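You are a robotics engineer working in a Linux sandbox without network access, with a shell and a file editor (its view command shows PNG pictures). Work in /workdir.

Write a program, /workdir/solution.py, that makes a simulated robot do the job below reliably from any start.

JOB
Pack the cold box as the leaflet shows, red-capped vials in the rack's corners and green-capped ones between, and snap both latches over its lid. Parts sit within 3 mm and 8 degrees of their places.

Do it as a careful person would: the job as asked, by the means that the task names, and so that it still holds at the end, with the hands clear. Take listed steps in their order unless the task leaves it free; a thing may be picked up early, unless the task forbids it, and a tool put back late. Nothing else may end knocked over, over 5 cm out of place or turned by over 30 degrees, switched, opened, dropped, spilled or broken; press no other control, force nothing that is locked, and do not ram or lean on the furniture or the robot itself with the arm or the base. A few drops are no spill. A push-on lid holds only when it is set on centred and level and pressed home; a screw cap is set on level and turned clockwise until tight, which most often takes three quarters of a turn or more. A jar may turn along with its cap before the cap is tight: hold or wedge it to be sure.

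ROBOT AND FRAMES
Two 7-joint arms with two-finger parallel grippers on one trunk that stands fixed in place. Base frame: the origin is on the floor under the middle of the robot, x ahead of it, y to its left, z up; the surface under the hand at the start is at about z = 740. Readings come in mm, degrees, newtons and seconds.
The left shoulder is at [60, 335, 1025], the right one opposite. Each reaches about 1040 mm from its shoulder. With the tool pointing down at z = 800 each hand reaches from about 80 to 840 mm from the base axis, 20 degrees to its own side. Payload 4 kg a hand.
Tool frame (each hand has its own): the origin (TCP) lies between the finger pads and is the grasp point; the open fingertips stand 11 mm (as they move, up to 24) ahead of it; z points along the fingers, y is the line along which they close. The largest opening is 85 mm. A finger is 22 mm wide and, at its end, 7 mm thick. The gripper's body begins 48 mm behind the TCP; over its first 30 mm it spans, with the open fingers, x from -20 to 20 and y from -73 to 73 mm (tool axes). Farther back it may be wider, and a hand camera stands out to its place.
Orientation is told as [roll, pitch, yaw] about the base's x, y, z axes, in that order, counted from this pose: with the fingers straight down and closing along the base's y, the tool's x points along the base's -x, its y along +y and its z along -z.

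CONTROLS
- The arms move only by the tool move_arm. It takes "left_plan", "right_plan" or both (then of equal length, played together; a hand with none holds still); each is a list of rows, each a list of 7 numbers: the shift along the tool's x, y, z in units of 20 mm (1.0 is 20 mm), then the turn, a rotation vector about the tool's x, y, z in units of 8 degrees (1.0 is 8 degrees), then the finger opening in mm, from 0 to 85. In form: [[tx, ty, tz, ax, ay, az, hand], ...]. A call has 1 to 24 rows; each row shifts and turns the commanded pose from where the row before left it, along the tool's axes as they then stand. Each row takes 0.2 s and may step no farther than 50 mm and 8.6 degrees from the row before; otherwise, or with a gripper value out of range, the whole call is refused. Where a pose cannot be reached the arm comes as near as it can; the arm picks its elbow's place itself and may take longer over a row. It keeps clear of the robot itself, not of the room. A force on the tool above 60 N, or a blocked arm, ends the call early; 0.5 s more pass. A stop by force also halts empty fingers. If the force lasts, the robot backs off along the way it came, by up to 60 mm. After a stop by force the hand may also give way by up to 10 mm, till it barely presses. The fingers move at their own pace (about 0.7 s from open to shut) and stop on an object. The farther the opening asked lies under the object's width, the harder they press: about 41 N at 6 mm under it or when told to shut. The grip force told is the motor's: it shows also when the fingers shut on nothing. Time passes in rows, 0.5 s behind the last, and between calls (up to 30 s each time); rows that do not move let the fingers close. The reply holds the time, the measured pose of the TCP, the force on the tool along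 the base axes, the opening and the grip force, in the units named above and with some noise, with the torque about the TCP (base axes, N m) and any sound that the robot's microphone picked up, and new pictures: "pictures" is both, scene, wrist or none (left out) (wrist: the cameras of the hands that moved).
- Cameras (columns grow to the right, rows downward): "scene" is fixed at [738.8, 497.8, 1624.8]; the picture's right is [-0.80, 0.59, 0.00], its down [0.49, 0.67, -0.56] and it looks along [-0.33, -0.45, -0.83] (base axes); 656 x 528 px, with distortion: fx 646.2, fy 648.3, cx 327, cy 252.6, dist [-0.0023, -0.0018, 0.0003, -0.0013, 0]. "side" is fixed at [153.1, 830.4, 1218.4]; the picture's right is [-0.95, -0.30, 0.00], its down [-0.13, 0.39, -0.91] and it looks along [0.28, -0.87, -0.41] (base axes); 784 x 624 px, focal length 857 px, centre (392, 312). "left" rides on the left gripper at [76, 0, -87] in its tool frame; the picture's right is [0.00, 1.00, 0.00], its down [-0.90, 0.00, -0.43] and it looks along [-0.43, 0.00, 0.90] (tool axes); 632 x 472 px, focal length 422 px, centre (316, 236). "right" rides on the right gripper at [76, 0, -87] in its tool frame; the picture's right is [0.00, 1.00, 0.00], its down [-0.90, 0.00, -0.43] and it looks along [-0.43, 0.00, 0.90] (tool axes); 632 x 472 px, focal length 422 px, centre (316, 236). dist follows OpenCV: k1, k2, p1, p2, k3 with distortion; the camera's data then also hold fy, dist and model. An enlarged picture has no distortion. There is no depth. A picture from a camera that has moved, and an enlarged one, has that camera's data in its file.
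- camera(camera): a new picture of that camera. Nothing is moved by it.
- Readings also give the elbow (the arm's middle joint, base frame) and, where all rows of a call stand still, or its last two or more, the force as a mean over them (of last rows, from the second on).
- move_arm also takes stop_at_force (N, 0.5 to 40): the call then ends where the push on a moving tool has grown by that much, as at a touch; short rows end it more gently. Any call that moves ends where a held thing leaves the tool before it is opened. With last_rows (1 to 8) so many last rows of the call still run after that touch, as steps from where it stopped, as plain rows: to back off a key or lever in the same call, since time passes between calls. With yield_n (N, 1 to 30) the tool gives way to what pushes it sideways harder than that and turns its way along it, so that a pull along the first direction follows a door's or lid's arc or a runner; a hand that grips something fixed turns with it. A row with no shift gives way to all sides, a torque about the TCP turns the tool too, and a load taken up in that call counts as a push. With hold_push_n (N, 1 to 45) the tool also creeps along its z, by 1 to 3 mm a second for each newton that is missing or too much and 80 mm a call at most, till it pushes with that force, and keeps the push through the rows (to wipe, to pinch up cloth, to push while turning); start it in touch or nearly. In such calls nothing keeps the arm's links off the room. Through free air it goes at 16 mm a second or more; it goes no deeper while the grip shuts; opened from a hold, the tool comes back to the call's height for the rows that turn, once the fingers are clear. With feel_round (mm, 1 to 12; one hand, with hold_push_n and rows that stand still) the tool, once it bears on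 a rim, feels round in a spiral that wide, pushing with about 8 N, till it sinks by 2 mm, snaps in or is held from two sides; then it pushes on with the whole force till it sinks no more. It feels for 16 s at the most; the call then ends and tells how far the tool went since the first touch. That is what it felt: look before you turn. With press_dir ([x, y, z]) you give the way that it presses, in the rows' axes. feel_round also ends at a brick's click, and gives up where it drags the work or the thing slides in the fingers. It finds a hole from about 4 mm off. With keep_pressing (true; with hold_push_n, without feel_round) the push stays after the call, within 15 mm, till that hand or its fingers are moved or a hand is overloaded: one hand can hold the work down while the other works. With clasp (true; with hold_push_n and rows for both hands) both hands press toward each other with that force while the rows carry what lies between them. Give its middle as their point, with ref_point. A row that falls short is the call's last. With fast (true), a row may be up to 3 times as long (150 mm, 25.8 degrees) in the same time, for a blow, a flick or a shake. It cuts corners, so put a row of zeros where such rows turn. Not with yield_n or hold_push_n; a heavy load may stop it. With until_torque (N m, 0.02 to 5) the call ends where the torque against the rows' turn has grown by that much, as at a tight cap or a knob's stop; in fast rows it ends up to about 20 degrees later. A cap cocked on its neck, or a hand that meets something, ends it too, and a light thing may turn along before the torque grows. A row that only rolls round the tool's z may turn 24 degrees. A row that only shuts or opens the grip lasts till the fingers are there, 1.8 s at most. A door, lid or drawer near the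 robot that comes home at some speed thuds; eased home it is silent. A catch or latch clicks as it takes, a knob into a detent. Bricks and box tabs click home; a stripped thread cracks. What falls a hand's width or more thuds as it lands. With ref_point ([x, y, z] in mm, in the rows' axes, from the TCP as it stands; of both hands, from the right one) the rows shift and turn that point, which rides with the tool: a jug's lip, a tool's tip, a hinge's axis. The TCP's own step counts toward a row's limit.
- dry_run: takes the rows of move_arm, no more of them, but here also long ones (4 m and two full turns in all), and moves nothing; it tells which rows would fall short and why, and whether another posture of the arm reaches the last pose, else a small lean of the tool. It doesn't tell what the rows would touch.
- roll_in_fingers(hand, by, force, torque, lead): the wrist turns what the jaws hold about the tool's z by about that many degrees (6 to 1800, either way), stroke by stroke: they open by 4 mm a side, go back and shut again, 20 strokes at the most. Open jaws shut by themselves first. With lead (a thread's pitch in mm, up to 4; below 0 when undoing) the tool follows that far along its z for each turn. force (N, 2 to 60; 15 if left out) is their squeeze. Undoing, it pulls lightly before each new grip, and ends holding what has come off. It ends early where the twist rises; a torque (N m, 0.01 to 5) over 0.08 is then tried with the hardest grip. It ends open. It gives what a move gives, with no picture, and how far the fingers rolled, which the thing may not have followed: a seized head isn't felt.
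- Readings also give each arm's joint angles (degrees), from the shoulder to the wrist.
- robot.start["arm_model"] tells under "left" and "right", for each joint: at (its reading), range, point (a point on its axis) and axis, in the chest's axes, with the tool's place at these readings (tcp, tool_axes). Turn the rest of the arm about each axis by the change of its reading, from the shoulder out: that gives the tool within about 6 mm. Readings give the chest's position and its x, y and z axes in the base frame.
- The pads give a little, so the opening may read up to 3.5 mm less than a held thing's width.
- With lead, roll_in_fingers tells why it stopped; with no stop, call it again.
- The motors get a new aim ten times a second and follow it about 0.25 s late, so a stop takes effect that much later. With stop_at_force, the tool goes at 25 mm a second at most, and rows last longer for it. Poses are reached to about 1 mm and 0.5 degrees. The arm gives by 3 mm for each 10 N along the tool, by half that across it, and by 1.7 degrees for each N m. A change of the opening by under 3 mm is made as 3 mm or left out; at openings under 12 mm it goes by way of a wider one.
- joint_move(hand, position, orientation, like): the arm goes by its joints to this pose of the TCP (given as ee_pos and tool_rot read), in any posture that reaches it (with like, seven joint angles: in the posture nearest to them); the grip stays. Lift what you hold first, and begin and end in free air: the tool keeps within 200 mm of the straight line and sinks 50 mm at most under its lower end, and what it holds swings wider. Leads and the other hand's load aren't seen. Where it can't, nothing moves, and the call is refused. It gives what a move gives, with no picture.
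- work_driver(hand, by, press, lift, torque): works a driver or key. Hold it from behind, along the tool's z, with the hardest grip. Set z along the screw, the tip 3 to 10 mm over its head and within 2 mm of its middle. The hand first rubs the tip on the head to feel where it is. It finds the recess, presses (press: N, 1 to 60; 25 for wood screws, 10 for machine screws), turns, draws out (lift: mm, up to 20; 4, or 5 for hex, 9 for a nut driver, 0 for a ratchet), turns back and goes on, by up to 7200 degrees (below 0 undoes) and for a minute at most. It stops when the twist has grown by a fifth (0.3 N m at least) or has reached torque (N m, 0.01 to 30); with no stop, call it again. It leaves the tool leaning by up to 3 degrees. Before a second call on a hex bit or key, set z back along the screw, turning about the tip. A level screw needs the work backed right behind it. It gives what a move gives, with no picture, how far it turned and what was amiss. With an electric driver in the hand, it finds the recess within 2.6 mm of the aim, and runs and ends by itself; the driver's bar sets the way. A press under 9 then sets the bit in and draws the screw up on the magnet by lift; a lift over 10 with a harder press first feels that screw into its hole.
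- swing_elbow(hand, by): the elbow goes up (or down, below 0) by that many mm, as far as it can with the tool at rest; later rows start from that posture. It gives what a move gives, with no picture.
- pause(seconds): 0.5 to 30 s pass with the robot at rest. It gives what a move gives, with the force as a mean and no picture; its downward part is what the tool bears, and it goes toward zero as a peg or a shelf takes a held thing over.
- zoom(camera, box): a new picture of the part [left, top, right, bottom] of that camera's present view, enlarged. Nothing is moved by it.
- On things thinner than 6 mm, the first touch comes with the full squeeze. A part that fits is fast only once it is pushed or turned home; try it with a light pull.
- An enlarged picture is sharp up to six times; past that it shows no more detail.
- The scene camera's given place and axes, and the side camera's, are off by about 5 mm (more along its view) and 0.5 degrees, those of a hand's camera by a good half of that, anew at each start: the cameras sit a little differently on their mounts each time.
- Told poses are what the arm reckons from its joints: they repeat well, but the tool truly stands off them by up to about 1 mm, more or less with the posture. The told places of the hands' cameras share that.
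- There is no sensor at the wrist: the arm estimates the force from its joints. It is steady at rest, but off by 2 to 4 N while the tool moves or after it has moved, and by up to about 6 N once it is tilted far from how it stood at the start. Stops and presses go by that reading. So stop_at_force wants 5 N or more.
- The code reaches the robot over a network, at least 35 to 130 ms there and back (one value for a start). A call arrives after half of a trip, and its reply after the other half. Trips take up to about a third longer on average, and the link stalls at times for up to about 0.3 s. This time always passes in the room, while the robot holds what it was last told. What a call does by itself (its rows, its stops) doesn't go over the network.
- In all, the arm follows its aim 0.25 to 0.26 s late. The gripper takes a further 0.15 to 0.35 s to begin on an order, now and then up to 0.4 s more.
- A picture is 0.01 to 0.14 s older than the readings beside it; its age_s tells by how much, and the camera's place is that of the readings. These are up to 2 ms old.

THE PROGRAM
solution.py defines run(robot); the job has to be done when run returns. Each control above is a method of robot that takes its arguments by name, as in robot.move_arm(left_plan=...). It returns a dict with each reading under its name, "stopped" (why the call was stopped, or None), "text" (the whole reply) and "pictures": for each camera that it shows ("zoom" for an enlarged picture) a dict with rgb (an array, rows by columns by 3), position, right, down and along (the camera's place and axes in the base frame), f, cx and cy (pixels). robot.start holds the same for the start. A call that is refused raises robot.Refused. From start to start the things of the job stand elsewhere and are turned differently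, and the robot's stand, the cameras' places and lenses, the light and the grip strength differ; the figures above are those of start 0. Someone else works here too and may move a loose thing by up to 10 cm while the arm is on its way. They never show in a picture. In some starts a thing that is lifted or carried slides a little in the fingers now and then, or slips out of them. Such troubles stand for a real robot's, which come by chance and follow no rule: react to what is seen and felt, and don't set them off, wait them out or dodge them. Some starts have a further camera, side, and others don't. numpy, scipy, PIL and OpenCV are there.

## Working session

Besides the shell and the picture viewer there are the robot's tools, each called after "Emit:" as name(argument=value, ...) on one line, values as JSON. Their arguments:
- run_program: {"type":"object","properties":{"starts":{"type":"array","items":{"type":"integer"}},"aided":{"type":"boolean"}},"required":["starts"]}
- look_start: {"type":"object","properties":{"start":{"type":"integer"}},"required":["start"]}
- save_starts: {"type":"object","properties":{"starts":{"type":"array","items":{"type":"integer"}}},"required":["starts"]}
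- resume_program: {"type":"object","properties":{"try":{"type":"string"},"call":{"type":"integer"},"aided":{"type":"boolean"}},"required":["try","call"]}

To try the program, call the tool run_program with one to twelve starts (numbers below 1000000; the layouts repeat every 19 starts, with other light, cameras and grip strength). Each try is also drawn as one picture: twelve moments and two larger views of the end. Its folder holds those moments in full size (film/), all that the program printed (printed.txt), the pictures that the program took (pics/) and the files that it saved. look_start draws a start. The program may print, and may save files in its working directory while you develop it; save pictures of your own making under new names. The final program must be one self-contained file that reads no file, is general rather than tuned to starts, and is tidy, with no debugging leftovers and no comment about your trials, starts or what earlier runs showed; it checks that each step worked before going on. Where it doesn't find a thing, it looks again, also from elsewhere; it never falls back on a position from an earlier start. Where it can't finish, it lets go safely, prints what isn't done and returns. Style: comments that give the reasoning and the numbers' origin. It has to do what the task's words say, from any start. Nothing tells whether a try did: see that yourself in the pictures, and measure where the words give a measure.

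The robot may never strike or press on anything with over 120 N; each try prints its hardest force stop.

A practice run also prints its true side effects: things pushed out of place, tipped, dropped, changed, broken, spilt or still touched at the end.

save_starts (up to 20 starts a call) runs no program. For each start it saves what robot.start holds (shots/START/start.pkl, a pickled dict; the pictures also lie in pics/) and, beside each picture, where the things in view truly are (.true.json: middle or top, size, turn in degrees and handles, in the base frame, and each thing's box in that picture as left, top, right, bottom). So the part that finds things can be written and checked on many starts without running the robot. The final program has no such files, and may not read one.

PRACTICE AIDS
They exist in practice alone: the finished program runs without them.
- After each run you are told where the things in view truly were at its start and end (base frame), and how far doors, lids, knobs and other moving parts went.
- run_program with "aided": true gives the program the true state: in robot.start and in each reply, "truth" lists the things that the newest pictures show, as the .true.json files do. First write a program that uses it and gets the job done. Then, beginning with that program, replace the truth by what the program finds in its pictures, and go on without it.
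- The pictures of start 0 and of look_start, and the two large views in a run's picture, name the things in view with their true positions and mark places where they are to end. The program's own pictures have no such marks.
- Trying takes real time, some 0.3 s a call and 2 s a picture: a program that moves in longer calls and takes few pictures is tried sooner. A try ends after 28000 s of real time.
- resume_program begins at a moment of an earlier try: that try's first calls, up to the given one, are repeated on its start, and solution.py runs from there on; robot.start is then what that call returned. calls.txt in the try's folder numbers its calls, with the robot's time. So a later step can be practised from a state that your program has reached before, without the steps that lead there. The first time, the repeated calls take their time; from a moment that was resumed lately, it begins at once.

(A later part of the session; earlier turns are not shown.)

```bash
cd /workdir; wc -l src/*.py; cat build.py; ls runs | tail -5; ls dev
```

```text
  186 src/a_geometry.py
  188 src/b_parts.py
  236 src/c_vision.py
  186 src/d_fallen.py
  204 src/e_arm.py
  643 src/f_job.py
   29 src/z_debug.py
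 1672 total
"""build.py [final] : join src/*.py into solution.py"""
import glob,sys,re
final='final' in sys.argv
text=''.join(open(f).read() for f in sorted(glob.glob('/workdir/src/[a-z]_*.py')) if not(final and 'debug' in f))
if final: text=''.join(l for l in text.splitlines(True) if '#DBG' not in l)
for extra in sys.argv[1:]:
    if extra.endswith('.py'): text+=open(extra).read()
compile(text,'solution.py','exec'); open('/workdir/solution.py','w').write(text)
018_start0
019_start11
019_start14
019_start5
019_start6
base.py
cal0.py
cols.py
fit_pack.py
fit_vial.py
kin.py
lib.py
m0.pkl
meas.py
mont.py
p_grasp.py
p_search.py
scenes.py
t_cal.py
t_grasp.py
t_kin.py
t_load.py
t_placed.py
t_prof.py
t_search.py
test_box.py
test_det.py
tri.py
vis.py
x_dry.py
x_feel.py
x_latch.py
x_latch2.py
x_mess.py
x_prof.py
```

```bash
cd /workdir; cat src/f_job.py
```

```text
# ---------------------------------------------------------------- where the parts go

# How a part is held: the hand's lean, and how far the pads stand off the part's axis to that side.
Hold = namedtuple("Hold", "lean offset")
UPRIGHT = Hold(0, 0)
# Where a part's way down narrows: the height above its seat, the play to each side there, and
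# how far to keep outward.
Gap = namedtuple("Gap", "height play aside", defaults=(0,))


class Place:
    """arm:   the arm that fills it, the one on whose side such parts stand
    base:  the place of the part that carries it (None: the box); seat: its pose on that
    short: how far above the seat the part is let go
    hold:  how the hand leans toward the box's middle, to stay off the wall
    """

    def __init__(self, kind, arm, base, seat, gaps, short, hold=UPRIGHT):
        self.kind, self.arm, self.base, self.seat = kind, arm, base, seat
        self.gaps, self.short, self.hold = gaps, short, hold
        self.filled = False

    def on(self, box):
        return (self.base.on(box) if self.base else box) @ self.seat

    def outward(self, box):
        return box[:3, :3] @ unit(self.seat[:3, 3] * (1, 1, 0))

    def holds(self, box):
        """The ways to hold the part that the wrist allows here, each with the hand's yaw."""
        if self.hold is UPRIGHT:
            return {UPRIGHT: 90 * self.arm.side}
        yaw = math.degrees(math.atan2(*self.outward(box)[1::-1]))
        ways = {self.hold: yaw + 180, Hold(-self.hold.lean, -self.hold.offset): yaw}
        return {hold: yaw for hold, yaw in ways.items() if 25 < (yaw - self.arm.heading(box)) % 360 < 335}

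    def has(self, box, pose):
        """Whether a part at this pose sits here. Heights are seen less well than level positions."""
        return apart(pose, self.on(box)) < 3 and abs(pose[2, 3] - self.on(box)[2, 3]) < 4 and tilt_of(pose) < 8


def leaflet(left, right):
    """The places, in the leaflet's order."""
    # A pack keeps off the wall at the rim; past the ribs it keeps to it, since the wall can only guide.
    slot = Gap(RIM - FLOOR, 2.5, -2), Gap(POSTS - FLOOR, 1.2, -0.3), Gap(GUIDES - FLOOR, 0.9, 0.2)
    packs = [Place(PACK, left, None, turn(Z, yaw) @ shift(SLOT, 0, FLOOR), slot, 0, Hold(8, 4)) for yaw in (90, 0, 180, 270)]
    rack = Place(RACK, left, None, shift(z=FLOOR), (Gap(PACK.height, 3), Gap(GUIDES - FLOOR, 0.8)), 0)
    # A vial is let go 10 mm into its hole, before the fingers come down on the packs.
    vials = [Place(kind, arm, rack, shift(i * PITCH, j * PITCH, HOLE_FLOOR), [Gap(RACK_TOP - HOLE_FLOOR, 0.5)], 5, hold)
             for kind, arm, hold, holes in ((RED, right, Hold(15, 5), ((1, 1), (-1, 1), (-1, -1), (1, -1))),
                                            (GREEN, left, Hold(8, 0), ((1, 0), (0, 1), (-1, 0), (0, -1))))
             for i, j in holes]
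    cover = Place(COVER, left, None, shift(z=POSTS), [Gap(RIM - POSTS, 1)], -0.5)
    logger = Place(LOGGER, right, cover, shift(z=PLATE), [Gap(RING_TOP - PLATE, 0.5)], -0.5)
    lid = Place(LID, right, None, shift(z=RIM - PLUG), [Gap(PLUG, 0.8)], -1)
    return [*packs, rack, *vials, cover, logger, lid]


def grasp_pose(kind, pose, yaw, hold):
    return (shift(*pose[:3, 3]) @ turn(Z, yaw) @ shift(hold.offset, 0, kind.tips) @ hand(0, hold.lean)
            @ shift(z=-fingertip(kind.width)))


def hang(kind, held):
    """How far a held part reaches from the TCP, whichever way the hand turns."""
    return norm(apply(held, kind.body(3)), axis=1).max()


def squared(pose, ground):
    """A pose found for the box, with its x away from the robot."""
    return shift(*pose[:2, 3], ground) @ turn(Z, wrap(yaw_of(pose), 90))


# ---------------------------------------------------------------- the job

class Job:
    def __init__(self, robot):
        self.robot = robot
        self.left, self.right = self.arms = Arm(robot, "left"), Arm(robot, "right")
        self.active = self.left
        self.places = leaflet(self.left, self.right)
        self.unlatched = [self.right, self.left]
        self.box = None
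        self.fixed = []                                # blocks for the room
        self.loose = {kind: [] for kind in PARTS}      # where the parts on the mat were last seen
        self.overview = []                             # the latest views of the whole mat
        self.setbacks = 0                              # since the last step that worked

    def open_places(self, kind=None):
        return [place for place in self.places if not place.filled and kind in (None, place.kind)]

    def contents(self, arm, margin=1.0, but=None):
        """Blocks for the box and what is packed in it."""
        return hollow(arm.box) + [part for place in self.places if place.filled and place is not but
                                  for part in place.kind.blocks(place.on(arm.box), margin)]

    def obstacles(self, arm, latches_from=0.0, but=None):
        """Blocks for everything known. For a hand that comes from above, the latches reach down to the mat."""
        return (self.contents(arm, 0) + open_latches(arm.box, latches_from) + self.fixed
                + [part for kind in PARTS for pose in self.loose[kind] if pose is not but for part in kind.blocks(pose, 0)])

    def above(self, below=25.0):
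        """The TCP's height at which what hangs that far below it clears the box by 22 mm."""
        return self.box[2, 3] + RIM + 22 + below

    def park(self, arm):
        """Off to the arm's own side, out of the other's way."""
        goal = shift(np.clip(self.box[0, 3] - 70, 380, 520), self.box[1, 3] + 330 * arm.side, 1060) @ hand(90 * arm.side)
        if not arm.is_at(goal):
            arm.travel(goal, self.above())

    def use(self, arm):
        self.park(self.right if arm is self.left else self.left)
        self.active = arm
        return arm

    def look_at(self, arm, point, distance, yaws, leans):
        """A view of the point, in the first of these ways that the arm can take; None if in none.
        After a setback the hand is turned a little differently, so that it doesn't see the same again."""
        for lean in leans:
            for yaw in yaws + RANDOM.uniform(-20, 20, len(yaws)) * (self.setbacks > 0):
                goal = pose_to_see(point, yaw, lean, distance)
                if arm.reaches(goal) and gap(apply(goal, gripper_points(85)), self.fixed).min() > 10:
                    arm.order = 85.0
                    arm.travel(goal, self.above())
                    return arm.look()
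        return None

    def look_down_on(self, arm, point, distance):
        """A view from straight above the point, or as nearly so as the arm can."""
        view = self.look_at(arm, point, distance, arm.side * np.array([90, 45, 135, 0, 180]), (15, 5, -5, -15))
        if view is None:
            raise Trouble(f"the {arm.name} arm cannot look at {np.round(point[:2])}")
        return view

    def look_round(self, arm, point):
        """Views of the point from three sides, each about 20 degrees off the vertical."""
        views = [self.look_at(arm, point, 290, arm.heading(shift(*point)) + arm.side * (yaw + np.array([0, -30, 30])), (3, -8, 15))
                 for yaw in (60, 160, 260)]
        return [view for view in views if view]

    # ------------------------------------------------------------ finding the box

    def find_box(self):
        """Roughly, from the fixed cameras or, failing that, by sweeping the left hand over the table."""
        ground = 748.0      # the table at about 740 and its mat; calibration measures it

        def views():
            for name in ("scene", "side"):
                if name in self.robot.start["pictures"]:
                    picture = self.robot.camera(camera=name)["pictures"][name]
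                    DBG.calls += 1  #DBG
                    pose = shift(*picture["position"])
                    pose[:3, :3] = np.array([picture[axis] for axis in ("right", "down", "along")]).T
                    yield View(picture, pose, white_balance(picture["rgb"]))
            for x, y in ((520, 60), (480, -60), (380, 200), (560, 200), (380, 0)):
                self.left.move(shift(x, y, 1130) @ hand(90, 15))
                yield self.left.look()

        for view in views():
            for found in detect(view, BOX, ground, (520, 0), 420, doubt=4):
                DBG.snap("box"); DBG.log("box", found.pose[:3, 3], yaw_of(found.pose), found[1:])  #DBG
                self.box = squared(found.pose, ground)
                self.fixed = self.fixed or surroundings(self.box)
                return
        raise Trouble("the cold box was not found")

    def calibrate(self, arm):
        """Find the camera's true mount and the box's pose from four views of the liner's rim.
        The leans all bring the wrist toward the shoulder, so a far box stays in reach. The
        steps aside tell a rolled camera from a turned box."""
        self.use(arm)
        for _ in range(3):
            views, poses = [], []
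            for yaw, lean, distance, aside in ((90, 12, 270, 45), (10, -12, 240, 0), (90, 0, 235, -45), (180, 15, 235, 0)):
                goal = pose_to_see(apply(self.box, (0, 0, LINER)), yaw * arm.side, lean, distance)
                arm.travel(goal @ shift(y=-aside * arm.side), self.above())
                if not views:
                    arm.gains = white_balance(arm.look().picture["rgb"])
                view = arm.look()
                DBG.keep("cal", view)  #DBG
                for found in detect(view, BOX, self.box[2, 3], self.box[:2, 3]):
                    self.box = squared(found.pose, self.box[2, 3])
                    views.append(view)
                    poses.append(fit(BOX, squared(found.pose, found.pose[2, 3]), [view], (3, 3, 3, 1, 1, 1), (2,)).pose)
            if len(views) == 4 and self.solve_mount(arm, views, poses):
                return
        raise Trouble(f"the {arm.name} camera could not be calibrated")

    def solve_mount(self, arm, views, poses):
        """The unknowns are the mount, the box's pose and each view's own small error, every one
        in units of how far it is expected to be off."""
        sightings = [sight(view, BOX, pose, 2) for view, pose in zip(views, poses)]

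        def solution(p):
            return (NOMINAL_MOUNT @ twist(p[:6] * (3, 3, 3, 0.3, 0.3, 0.3)),
                    self.box @ shift(*(20 * p[6:9])) @ turn(Z, 5 * p[9]))

        def residuals(p):
            mount, box = solution(p)
            for view, error in zip(views, p[10:].reshape(-1, 6)):
                view.pose = view.tool @ twist(error * (0.25, 0.25, 0.25, 0.05, 0.05, 0.05)) @ mount
            # An edge is found to 0.4 pixels; one that is much farther off is some other edge.
            return np.r_[np.arcsinh(misses(sightings, box) / 0.4), p]

        solved = least_squares(residuals, np.zeros(10 + 6 * len(views)), method="lm", max_nfev=400)
        DBG.log("mount", arm.name, untwist(inv(NOMINAL_MOUNT) @ solution(solved.x)[0]).round(2).tolist(), "own", abs(solved.x[10:]).max().round(1), np.percentile(abs(solved.fun), [50, 90]).round(2).tolist(), solution(solved.x)[1][:3, 3], round(yaw_of(solution(solved.x)[1]), 2))  #DBG
        # Views that disagree mean that the box was moved between them.
        if abs(solved.x[10:]).max() > 5 or np.percentile(abs(solved.fun), 90) > 1.8:
            return False
        arm.mount, arm.box = solution(solved.x)
        self.box = arm.box
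        return True

    def refit_box(self, arm, view, blocks=()):
        """Update the box's pose from a view; gives whether the box is in it where it was thought to be."""
        found = fit(BOX, arm.box, [view], level_leeway(BOX, 2, 1), (5, 2), blocks=blocks)
        DBG.snap("box"); DBG.log("box refit", untwist(inv(arm.box) @ found.pose)[[0, 1, 2, 5]].round(2).tolist(), np.round(found[1:], 2).tolist())  #DBG
        if found.quality < 0.7 or found.seen < 20:
            return False
        arm.box = self.box = found.pose
        return True

    def follow_box(self, arm):
        """Measure the box anew, wherever it has been moved to; gives whether it could be seen."""
        for distance in (240, 390, 240):
            view = self.look_at(arm, apply(self.box, (0, 0, LINER)), distance, arm.side * np.array([90, 135]), (0, 15))
            if view and self.refit_box(arm, view):
                return True
            for found in detect(view, BOX, arm.box[2, 3], self.box[:2, 3]) if view else []:
                arm.box = self.box = squared(found.pose, arm.box[2, 3])
        return False

    # ------------------------------------------------------------ keeping count of the parts

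    def note_parts(self, view):
        """Bring the list of loose parts up to date with a view; gives those seen in it."""
        blocks, seen = BOX.blocks(self.box), {}
        middle = view.eye + view.pose[:3, 2] * (self.box[2, 3] - view.eye[2]) / view.pose[2, 2]
        span = min(380, 0.9 * (view.eye[2] - self.box[2, 3]))
        for kind in PARTS:
            wanted = len(self.open_places(kind))
            seen[kind] = [f.pose for f in detect(view, kind, self.box[2, 3], middle, span, blocks)][:wanted] if wanted else []
            # A part that this view doesn't show is still an obstacle, unless it has turned up elsewhere.
            rest = [pose for pose in self.loose[kind] if all(apart(pose, new) > 14 for new in seen[kind])]
            rest.sort(key=lambda pose: bool(view.sees(apply(pose, [(0, 0, kind.height)]), blocks, 20)[0]))
            self.loose[kind] = (seen[kind] + rest)[:wanted]
        return seen

    def forget(self, kind, pose):
        self.loose[kind] = [other for other in self.loose[kind] if apart(other, pose) > 14]

    def missing(self):
        return [kind for kind in PARTS if len(self.loose[kind]) < len(self.open_places(kind))]

    def take_stock(self):
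        """Look the whole mat over afresh, then go after the parts that don't stand on it."""
        last = np.r_[self.active.pose[:2, 3], self.box[2, 3] + 30]
        self.loose, self.overview = {kind: [] for kind in PARTS}, []
        for arm in (self.right, self.left):
            self.follow_box(self.use(arm))
            for x, y in ((-120, 110), (-50, 290)):
                self.overview.append(self.look_down_on(arm, apply(self.box, (x, y * arm.side, 0)), 390))
                self.note_parts(self.overview[-1])
                DBG.keep("survey", self.overview[-1])  #DBG
        DBG.log("survey", {k.name: [(*p[:3, 3].round().tolist(), round(yaw_of(p))) for p in v] for k, v in self.loose.items()})  #DBG
        # Begin under where the hand last was. The other points lie in the box and round it, a search's width apart.
        points = apply(self.box, [(0, 0, 30)] + [(x, y, 30) for x in (-150, 40) for y in (-330, -130, 130, 330)])
        points, tries = [last] + sorted(points, key=lambda point: norm(point - last)), dict.fromkeys(PARTS, 0)
        while points and any(tries[kind] < 8 for kind in self.missing()):
< truncated lines 272-378 >
...ls @ arm.mount)[:, :3, 3]]
        able = (room > 0) & in_sight & arm.reaches(tools) & arm.reaches(shift(z=130) @ tools)
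        marks = np.minimum(room, 12) - abs(arm.yaw(tools) - arm.yaw(arm.pose)) / 60 - 100 * ~able
        DBG.room = room[marks.argmax()]  #DBG
        return ways[marks.argmax()] if able.any() else None

    def pick_up(self, arm, kind, pose, view, yaw, hold):
        """Close the fingers on the part that the view shows at this pose; gives whether they have it."""
        arm.order = kind.width + 12
        views, blocks = [view], BOX.blocks(self.box)
        # Someone may move it while the arm is on its way: look again from just above and from beside it.
        for rise in (kind.height - kind.tips + 22, 0):
            goal = shift(z=rise) @ grasp_pose(kind, pose, yaw, hold)
            if rise:
                arm.travel(goal, self.above())
            elif not arm.move(goal, step=5, touch=10):
                return False
            views.append(arm.look())
            found = fit(kind, pose, views[-1:], level_leeway(kind, 2), blocks=blocks)
            DBG.snap("pick"); DBG.log("pick", rise, found.pose[:3, 3], round(yaw_of(found.pose), 1), np.round(found[1:], 2).tolist())  #DBG
            DBG.keep("pick", views[-1], kind=kind.name, item=found.pose)  #DBG
            if found.quality < 0.5 or apart(found.pose, pose) > 5:
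                return False
            pose = fit(kind, found.pose, views, level_leeway(kind, 2, 3), (3, 2), blocks=blocks).pose
        arm.settle(grasp_pose(kind, pose, yaw, hold), (0, 0, fingertip(kind.width)), 0.7)
        if not arm.close_on(kind, kind.width):
            return False
        self.forget(kind, pose)
        # Shutting has brought the part to the middle between the pads; it still stands upright.
        held = inv(arm.pose) @ pose
        arm.held, arm.berth = shift(y=-apply(held, (0, 0, kind.tips + 3))[1]) @ held, pose
        found = fit(kind, arm.load, [arm.look()], level_leeway(kind, 1), (4, 2), blocks=blocks)
        DBG.snap("closed"); DBG.log("grasped", untwist(inv(arm.load) @ found.pose), np.round(found[1:], 2).tolist())  #DBG
        arm.held = inv(arm.pose) @ found.pose
        return True

    def take(self, arm, kind, holds):
        """Get a part of this kind into the fingers; gives the hold. The one nearest to the box
        goes first, so that it isn't carried over the others."""
        failed = []
        for _ in range(7):
            known = sorted(self.loose[kind], key=lambda pose: apart(pose, self.box))
            if not known:
                raise Trouble(f"no {kind.name} stands within reach")
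            handy = [pose for pose in known if sum(apart(pose, other) < 14 for other in failed) < 2
                     and self.best_grasp(arm, kind, pose, holds)]
            if handy:
                view = self.look_down_on(self.use(arm), handy[0][:3, 3], 270)
                DBG.keep("look", view, kind=kind.name)  #DBG
                seen = [pose for pose in self.note_parts(view)[kind] if apart(pose, handy[0]) < 60]
                if seen:
                    pose = min(seen, key=lambda pose: apart(pose, handy[0]))
                    way = self.best_grasp(arm, kind, pose, holds)
                    DBG.log("grasp", kind.name, pose[:3, 3], round(yaw_of(pose), 1), way and (round(way[0]), *way[1]), round(DBG.room, 1))  #DBG
                    if way and self.pick_up(arm, kind, pose, view, *way):
                        return way[1]
                    arm.move(raised(arm.pose, self.above()), step=25)
                    failed.append(pose)
                    continue
            else:
                # Hemmed in, out of reach or not quite upright: bring it to a better spot first.
                point = apply(known[0], (0, 0, 30))
                helper = self.arm_for(point, 0)
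                self.forget(kind, known[0])
                self.retrieve(helper, kind, self.look_round(helper, point), point, known[0])
                failed = []
            self.take_stock()
        raise Trouble(f"the {kind.name} could not be taken")

    def lift(self, arm):
        """Raise the held part above the box; one that lies under an open latch is drawn out first."""
        goals, side = [shift(z=12) @ arm.pose], apply(inv(arm.box), arm.load[:3, 3])[1]
        body, away = apply(arm.load, arm.holding.body(15)), arm.box[:3, 1] * np.sign(side)
        way = next(d for d in range(0, 200, 4) if abs(side) < 83 or gap(body + d * away, open_latches(arm.box, 0)).min() > 7)
        arm.move(*goals, *[shift(*(way * away)) @ goals[0]] * (way > 0), step=8)
        arm.move(shift(z=self.above(0) - apply(arm.load, arm.holding.body(3))[:, 2].min()) @ arm.pose, step=25)

    # ------------------------------------------------------------ putting it in

    def check_load(self, arm, view, edges=None):
        """See how the part lies in the fingers now. Between the pads it can slide two ways and
        turn two ways. The pose known so far is kept unless another explains clearly more edges."""
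        kind = arm.holding
        if kind in CLOSE_UP:
            view = arm.look_closer(view, apply(arm.load, [(x, y, z) for x in (-18, 18) for y in (-18, 18) for z in (-4, 40)]))
            self.keep(arm, view, "zoom")  #DBG
        pads = arm.pose @ shift(z=fingertip(arm.width) - 4)
        upright = pads[:3, :3].T @ arm.load[:3, 2]
        pads = pads @ turn(Y, math.degrees(math.atan2(upright[0], upright[2])))
        leeway = (3, 0.4, 3, 0.5, 4, 4 if kind.period else 0)
        options = dict(pivot=pads, blocks=self.contents(arm), edges=edges or CLOSE_UP.get(kind))
        best = still = fit(kind, arm.load, [view], np.zeros(6), (2,), **options)
        for x, tip in ((0, 0), (-3, 0), (3, 0), (0, -7), (0, 7), (-3, -7), (3, 7), (3, -7), (-3, 7)):
            if best.quality > 0.85 and best.seen > 0.8 * still.shown:
                break
            found = fit(kind, pads @ shift(x) @ turn(Y, tip) @ inv(pads) @ arm.load, [view], leeway, (8, 4, 2), **options)
            if found.quality > 0.6 and found.quality * found.seen > best.quality * best.seen * (1.25 if best is still else 1):
                best = found
                DBG.snap("slid")  #DBG
        if best is still: fit(kind, arm.load, [view], np.zeros(6), (2,), **options); DBG.snap("load")  #DBG
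        DBG.log("load", round(still.quality, 2), still.shown, *([] if best is still else ["SLID", untwist(inv(arm.load) @ best.pose), np.round(best[1:], 2).tolist()]), arm.opening)  #DBG
        arm.held = inv(arm.pose) @ best.pose

    def measure_base(self, arm, base, view):
        """The rack and the cover have play in the box, so their holes and ring are measured anew."""
        found = fit(base.kind, base.on(arm.box), [view], level_leeway(base.kind, 0.7, 0.3), (5, 3, 2),
                    blocks=self.contents(arm, but=base) + arm.holding.blocks(arm.load),
                    edges=COVER.edges[:2] if base.kind is COVER else None)
        DBG.snap("base"); DBG.log("base", untwist(inv(arm.box) @ found.pose)[[0, 1, 2, 5]].round(2).tolist(), np.round(found[1:], 2).tolist())  #DBG
        if found.quality > 0.6:
            base.seat = inv(arm.box) @ found.pose

    def seat_of(self, arm, place, yaw):
        """Where the held part belongs, turned so that the hand comes nearest to this yaw."""
        seat, period = place.on(arm.box), place.kind.period
        lacking = wrap(yaw - yaw_of(seat @ inv(arm.held)))
        return seat @ turn(Z, lacking - wrap(lacking, period) if period else lacking)

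    def lower(self, arm, place, seat, feel):
        """Let the part down to its seat, lining it up 3 mm above each narrow gap; gives whether it
        got there. With `feel`, a part that lands on an edge feels round for the way in."""
        def lacking():
            return arm.load[2, 3] - seat[2, 3] - place.short

        for narrows in place.gaps:
            goal = shift(*(narrows.aside * place.outward(arm.box) + (narrows.height + 3) * Z)) @ seat @ inv(arm.held)
            if not arm.move(goal, step=5, touch=8):
                break
            arm.settle(goal, arm.held[:3, 3], narrows.play / 2)
        else:
            arm.move(shift(z=-lacking()) @ arm.pose, step=3, touch=7)
        DBG.log("lowered", untwist(inv(seat) @ arm.load), arm.force)  #DBG
        if feel and lacking() > 3:
            arm.feel_down()
            if lacking() < -1:
                arm.move(shift(z=-lacking()) @ arm.pose, step=3)
            DBG.log("lowered", untwist(inv(seat) @ arm.load), arm.force)  #DBG
        return lacking() <= 3

    def put(self, arm, place, yaw):
        """Carry the held part over its place, measure everything from there, and let it down."""
        self.lift(arm)
        arm.berth = shift(*(arm.load - arm.berth)[:2, 3]) @ arm.berth
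        for attempt in range(3):
            hover = raised(self.seat_of(arm, place, yaw), self.above(0)) @ inv(arm.held)
            arm.travel(hover, hover[2, 3])
            view = arm.look()
            self.keep(arm, view, "hover")  #DBG
            self.check_load(arm, view)
            if place.kind not in (COVER, LID) and not self.refit_box(arm, view, place.kind.blocks(arm.load)):
                raise Trouble("the box is not where it was")
            if place.base:
                self.measure_base(arm, place.base, view)
            if self.lower(arm, place, self.seat_of(arm, place, yaw), attempt > 0):
                # The fingers open only as far as the neighbours leave room.
                return self.let_go(arm, 4.5)
            self.keep(arm, arm.look(), "blocked")  #DBG
            arm.move(raised(arm.pose, hover[2, 3]), step=15)
        raise Trouble(f"the {place.kind.name} did not go in")

    def fill(self, place):
        arm, kind = self.use(place.arm), place.kind
        # Cover and lid hide the box when they are over it, so it is measured before they are taken.
        if kind in (COVER, LID) and not self.follow_box(arm):
            raise Trouble("the box was not seen")
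        holds = place.holds(self.box)
        self.put(arm, place, holds[self.take(arm, kind, holds)])
        view = arm.look()
        self.keep(arm, view, "placed")  #DBG
        found = fit(kind, place.on(arm.box), [view], level_leeway(kind, 1, 2), (5, 3, 2), blocks=self.contents(arm))
        DBG.snap("placed"); DBG.log("placed", untwist(inv(place.on(arm.box)) @ found.pose), np.round(found[1:], 2).tolist())  #DBG
        # Down in the box, half of a part's outline may be lost in shadow; an empty place has next to none.
        if found.quality < 0.35 or not place.has(arm.box, found.pose):
            raise Trouble(f"the {kind.name} does not sit in its place")
        place.filled = True

    # ------------------------------------------------------------ the latches

    def snap_latch(self, arm):
        """Swing the latch on the arm's side up with shut fingers; past 75 degrees it snaps over
        by itself. Gives whether it was heard to click."""
        def corner_at(outward, up):
            # The fingers point at the box, 25 degrees down; this is their upper front corner.
            # They are rolled by 15 degrees to keep the last joint off its stop.
            return (arm.box @ shift(0, arm.side * outward, up) @ hand(90 * arm.side, 65) @ turn(Z, -15 * arm.side)
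                    @ shift(-11, 0, -fingertip(0)))

        def toward(angle):
            return np.array([math.cos(math.radians(angle)), math.sin(math.radians(angle))])

        # The lip rides 10 mm behind that corner, on its own arc: pushed straight up it would jam.
        arc = [HINGE + LIP * toward(a) - 10 * toward(max(a, 25)) for a in np.linspace(-56, 84, 15)]
        lid = self.places[-1]
        self.park(self.use(arm))
        # In this posture the elbow stays high, and away from the wall.
        arm.swing_to(corner_at(152, 230), [0, 38, 22, 100, -68, 92, 128])
        arm.order, arm.heard = 0.0, []
        for _ in range(3):
            arm.move(corner_at(160, 165))
            view = arm.look()
            found = fit(LID, lid.on(arm.box), [view], level_leeway(LID, 3, 0.5), (8, 4, 2))
            DBG.snap("lid"); DBG.log("lid", untwist(inv(lid.on(arm.box)) @ found.pose), np.round(found[1:], 2).tolist()); self.keep(arm, view, "latch")  #DBG
            if found.quality > 0.6:
                arm.box = self.box = found.pose @ inv(lid.seat)
            if arm.move(corner_at(152, 41), corner_at(105, 41), step=8, touch=15):
                arm.send(arm.rows([corner_at(*point) for point in arc]), stop_at_force=20)
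                DBG.log("latch", apply(inv(arm.box) @ arm.pose, (11, 0, 24.5)), arm.force, arm.heard)  #DBG
            if any("click" in sound for sound in arm.heard):
                self.unlatched.remove(arm)
            _, _, up = apply(inv(arm.box) @ arm.pose, (11, 0, fingertip(0)))
            arm.move(corner_at(155, up), corner_at(155, 150), step=15)
            self.keep(arm, arm.look(), "latched")  #DBG
            if arm not in self.unlatched:
                break
        arm.go_home()

    # ------------------------------------------------------------ the whole

    def stand_back(self):
        """Put down what is still held, and lift the hands clear."""
        for arm in self.arms:
            if arm.holding:
                self.set_down(arm)
            if self.box is not None and arm.pose[2, 3] < self.above() - 2:
                arm.move(raised(arm.pose, self.above()), step=5, touch=15)

    def work(self):
        """Do what is still to do. After a setback it starts over from what the cameras then show."""
        self.stand_back()
        if any(arm.box is None for arm in self.arms):
            for arm in self.arms:
                arm.go_home()
            self.find_box()
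            for arm in self.arms:
                self.calibrate(arm)
        if self.open_places():
            self.take_stock()
        while self.open_places():
            self.fill(self.open_places()[0])
            self.setbacks = 0
        for arm in list(self.unlatched):
            self.snap_latch(arm)
        if self.unlatched:
            raise Trouble("a latch did not click")

    def give_up(self):
        try:
            self.stand_back()
            for arm in self.arms:
                arm.go_home()
        except (Trouble, self.robot.Refused) as trouble:
            print("Could not stand back:", trouble)
        undone = [place.kind.name for place in self.open_places()] + [arm.name + " latch" for arm in self.unlatched]
        print("Not done:", ", ".join(undone) or "clearing the hands")


def run(robot):
    job = Job(robot)
    while job.setbacks < 5:
        try:
            return job.work()
        except (Trouble, robot.Refused) as trouble:
            job.setbacks += 1
            print("Setback:", trouble)
            DBG.log("SETBACK", trouble, job.active.pose[:3, 3], None if job.box is None else apply(inv(job.box), job.active.pose[:3, 3]))  #DBG
    job.give_up()
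```

```bash
cd /workdir; sed -n 268,384p src/f_job.py
```

```text
        # Begin under where the hand last was. The other points lie in the box and round it, a search's width apart.
        points = apply(self.box, [(0, 0, 30)] + [(x, y, 30) for x in (-150, 40) for y in (-330, -130, 130, 330)])
        points, tries = [last] + sorted(points, key=lambda point: norm(point - last)), dict.fromkeys(PARTS, 0)
        while points and any(tries[kind] < 8 for kind in self.missing()):
            point = points.pop(0)
            arm = self.arm_for(point, sum(tries.values()))
            views = self.look_round(arm, point)
            for view in views:
                self.note_parts(view)
            for kind in self.missing():
                pose = self.retrieve(arm, kind, views, point) if tries[kind] < 8 else None
                if pose is not None:
                    tries[kind] += 1
                    points[:0] = np.r_[apply(pose, (0, 0, kind.height / 2))[:2], point[2]], point
                    break

    def arm_for(self, point, turn_number):
        """The arm on the point's side; over the box, the arms take turns."""
        arms = [arm for arm in self.arms if apply(inv(self.box), point)[1] * arm.side > -70]
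        return self.use(arms[turn_number % len(arms)])

    def retrieve(self, arm, kind, views, point, *likely):
        """Deal with a part that lies astray near the point; gives its new pose, or None if there is none."""
        for view in views: self.keep(arm, view, "stray", point=point, stray=kind.name)  #DBG
        seats = [place.on(arm.box) for place in self.open_places()]
        pose = find_fallen(kind, views, point, arm.box[2, 3], self.obstacles(arm, 50), [*seats, *likely])
        if pose is None:
            return None
        fit(kind, pose, views[-1:], np.zeros(6), (2,), edges=TUMBLES[kind].edges); DBG.snap("stray"); DBG.log("STRAY", kind.name, arm.name, apply(pose, (0, 0, kind.height / 2)), apply(inv(arm.box) @ pose, (0, 0, kind.height / 2)), round(tilt_of(pose)))  #DBG
        for place in self.open_places(kind):
            if place.has(arm.box, pose):
                place.filled = True
                return pose
        # Off the mat, a part lies 8 mm lower.
        blocks, ground = self.obstacles(arm), min(arm.box[2, 3], apply(pose, kind.body(7))[:, 2].min())
        room_at = bare_mat(self.overview, self.box)
        for grasp in plan_grasps(kind, pose, blocks, ground, lambda tool: arm.reaches(tool) & arm.reaches(shift(z=170) @ tool))[:8]:
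            clear = self.above(hang(kind, grasp.held))
            for berth in self.berths(arm, kind, grasp, blocks, room_at)[:4]:
                over, down = raised(grasp.tool, clear), berth @ inv(grasp.held)
                if arm.can_go(over, grasp.tool, over, raised(down, clear), down):
                    return berth if self.move_aside(arm, kind, grasp, berth) else pose
        return pose

    def berths(self, arm, kind, grasp, blocks, room_at):
        """Poses on bare mat in which the part can be set down, and taken again for packing; best first."""
        rest = righting(grasp.up)
        body = apply(rest, kind.body(7))
        rest = shift(*-np.r_[body[:, :2].mean(0), body[:, 2].min()]) @ rest
        spots = [(x, y, 0, 0, 0, 0) for x in range(-300, 100, 10) for y in range(-420, 500, 10)]
        spots = arm.box @ twist(spots)
        packer = self.open_places(kind)[0].arm
        spots = spots[(room_at(spots[:, :3, 3]) > 15) & np.all(
            [packer.reaches(shift(z=z) @ spots @ hand(90 * packer.side)) for z in (0, 200)], 0)]
        poses = np.vstack([spots @ turn(Z, yaw) @ rest for yaw in range(0, 360, 30)])
        poses = poses[arm.reaches(poses @ inv(grasp.held)) & arm.reaches(shift(z=200) @ poses @ inv(grasp.held))]
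        room = room_at(apply(poses, kind.body(7))).min(1)
        # More than 35 mm of room is of no use; then a short way and a small turn decide.
        marks = (np.minimum(room, 35) - norm(poses[:, :3, 3] - grasp.tool[:3, 3], axis=1) / 50
                 - abs(arm.yaw(poses @ inv(grasp.held)) - arm.yaw(grasp.tool)) / 30 + RANDOM.random(len(poses)))
        poses = poses[room > 3][np.argsort(-marks[room > 3])[:600]]
        around = np.vstack([apply(inv(grasp.held), gripper_points(grasp.width + 12)), kind.body(7)])
        DBG.log("berths", len(poses), room.max(initial=0))  #DBG
        return poses[gap(apply(poses, around), blocks).min(1) > 8][::5]

    def move_aside(self, arm, kind, grasp, berth):
        """Take a part with a planned grasp and set it down at the berth; gives whether the fingers got it."""
        DBG.log("aside", kind.name, "w", grasp.width, "open", round(grasp.opening), "up", grasp.up, "lean", round(180 - tilt_of(grasp.tool)), "to", apply(inv(arm.box), berth[:3, 3]), round(180 - tilt_of(berth @ inv(grasp.held))))  #DBG
        arm.order = grasp.opening
        arm.travel(raised(grasp.tool, self.above()), self.above())
        if arm.move(shift(z=20) @ grasp.tool, step=5, touch=8):
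            arm.settle(shift(z=20) @ grasp.tool, (0, 0, fingertip(grasp.width)), 0.5)
            arm.move(shift(z=grasp.tool[2, 3] - arm.pose[2, 3]) @ arm.pose, step=3, touch=8)
        DBG.log("down", untwist(inv(grasp.tool) @ arm.pose), arm.force); self.keep(arm, arm.look(), "aside")  #DBG
        if arm.pose[2, 3] > grasp.tool[2, 3] + 8 or not arm.close_on(kind, grasp.width):
            arm.move(raised(arm.pose, self.above()), step=15)
            return False
        arm.held, arm.berth = inv(arm.pose) @ grasp.tool @ grasp.held, berth
        self.lift(arm)
        self.check_load(arm, arm.look(), TUMBLES[kind].edges)
        self.set_down(arm)
        return True

    def set_down(self, arm):
        """Put the held part down at its berth, by touch."""
        down, clear = arm.berth @ inv(arm.held), self.above(hang(arm.holding, arm.held))
        arm.travel(raised(down, clear), clear)
        if arm.move(shift(z=12) @ down, step=5, touch=8):
            arm.move(shift(z=-2) @ down, step=2, touch=7)
        DBG.log("set down", untwist(inv(arm.berth) @ arm.load), arm.force); self.keep(arm, arm.look(), "down")  #DBG
        self.let_go(arm, 12)

    def let_go(self, arm, wider):
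        arm.holding = None
        arm.grip(min(85, arm.width + wider))
        arm.move(shift(z=15) @ arm.pose, raised(shift(z=30) @ arm.pose, self.above()), step=25)

    def keep(self, arm, view, tag, **more):  #DBG
        DBG.keep(tag, view, kind=arm.holding and arm.holding.name, held=arm.held, box=arm.box, packed={k.name: [p.on(np.eye(4)) for p in self.places if p.filled and p.kind is k] for k in PARTS}, loose={k.name: v for k, v in self.loose.items()}, arm=arm.name, **more)  #DBG

    # ------------------------------------------------------------ taking a part

    def best_grasp(self, arm, kind, pose, holds):
        """The hand's yaw and hold with the most room; of those with 12 mm, the one nearest to its
        present yaw. None if the part is hemmed in or out of reach."""
        yaws = yaw_of(pose) + np.array([0, 180]) if kind is PACK else np.arange(0, 360, 15)
        ways = [(yaw, hold) for hold in holds for yaw in yaws]
        tools = np.array([grasp_pose(kind, pose, *way) for way in ways])
        room = gap(apply(tools, gripper_points(kind.width + 12)), self.obstacles(arm, but=pose)).min(1)
        top = apply(pose, [(0, 0, kind.height)])
        in_sight = [not hidden(eye, top, BOX.blocks(self.box, 9))[0] for eye in (tools @ arm.mount)[:, :3, 3]]
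        able = (room > 0) & in_sight & arm.reaches(tools) & arm.reaches(shift(z=130) @ tools)
        marks = np.minimum(room, 12) - abs(arm.yaw(tools) - arm.yaw(arm.pose)) / 60 - 100 * ~able
        DBG.room = room[marks.argmax()]  #DBG
        return ways[marks.argmax()] if able.any() else None

    def pick_up(self, arm, kind, pose, view, yaw, hold):
```

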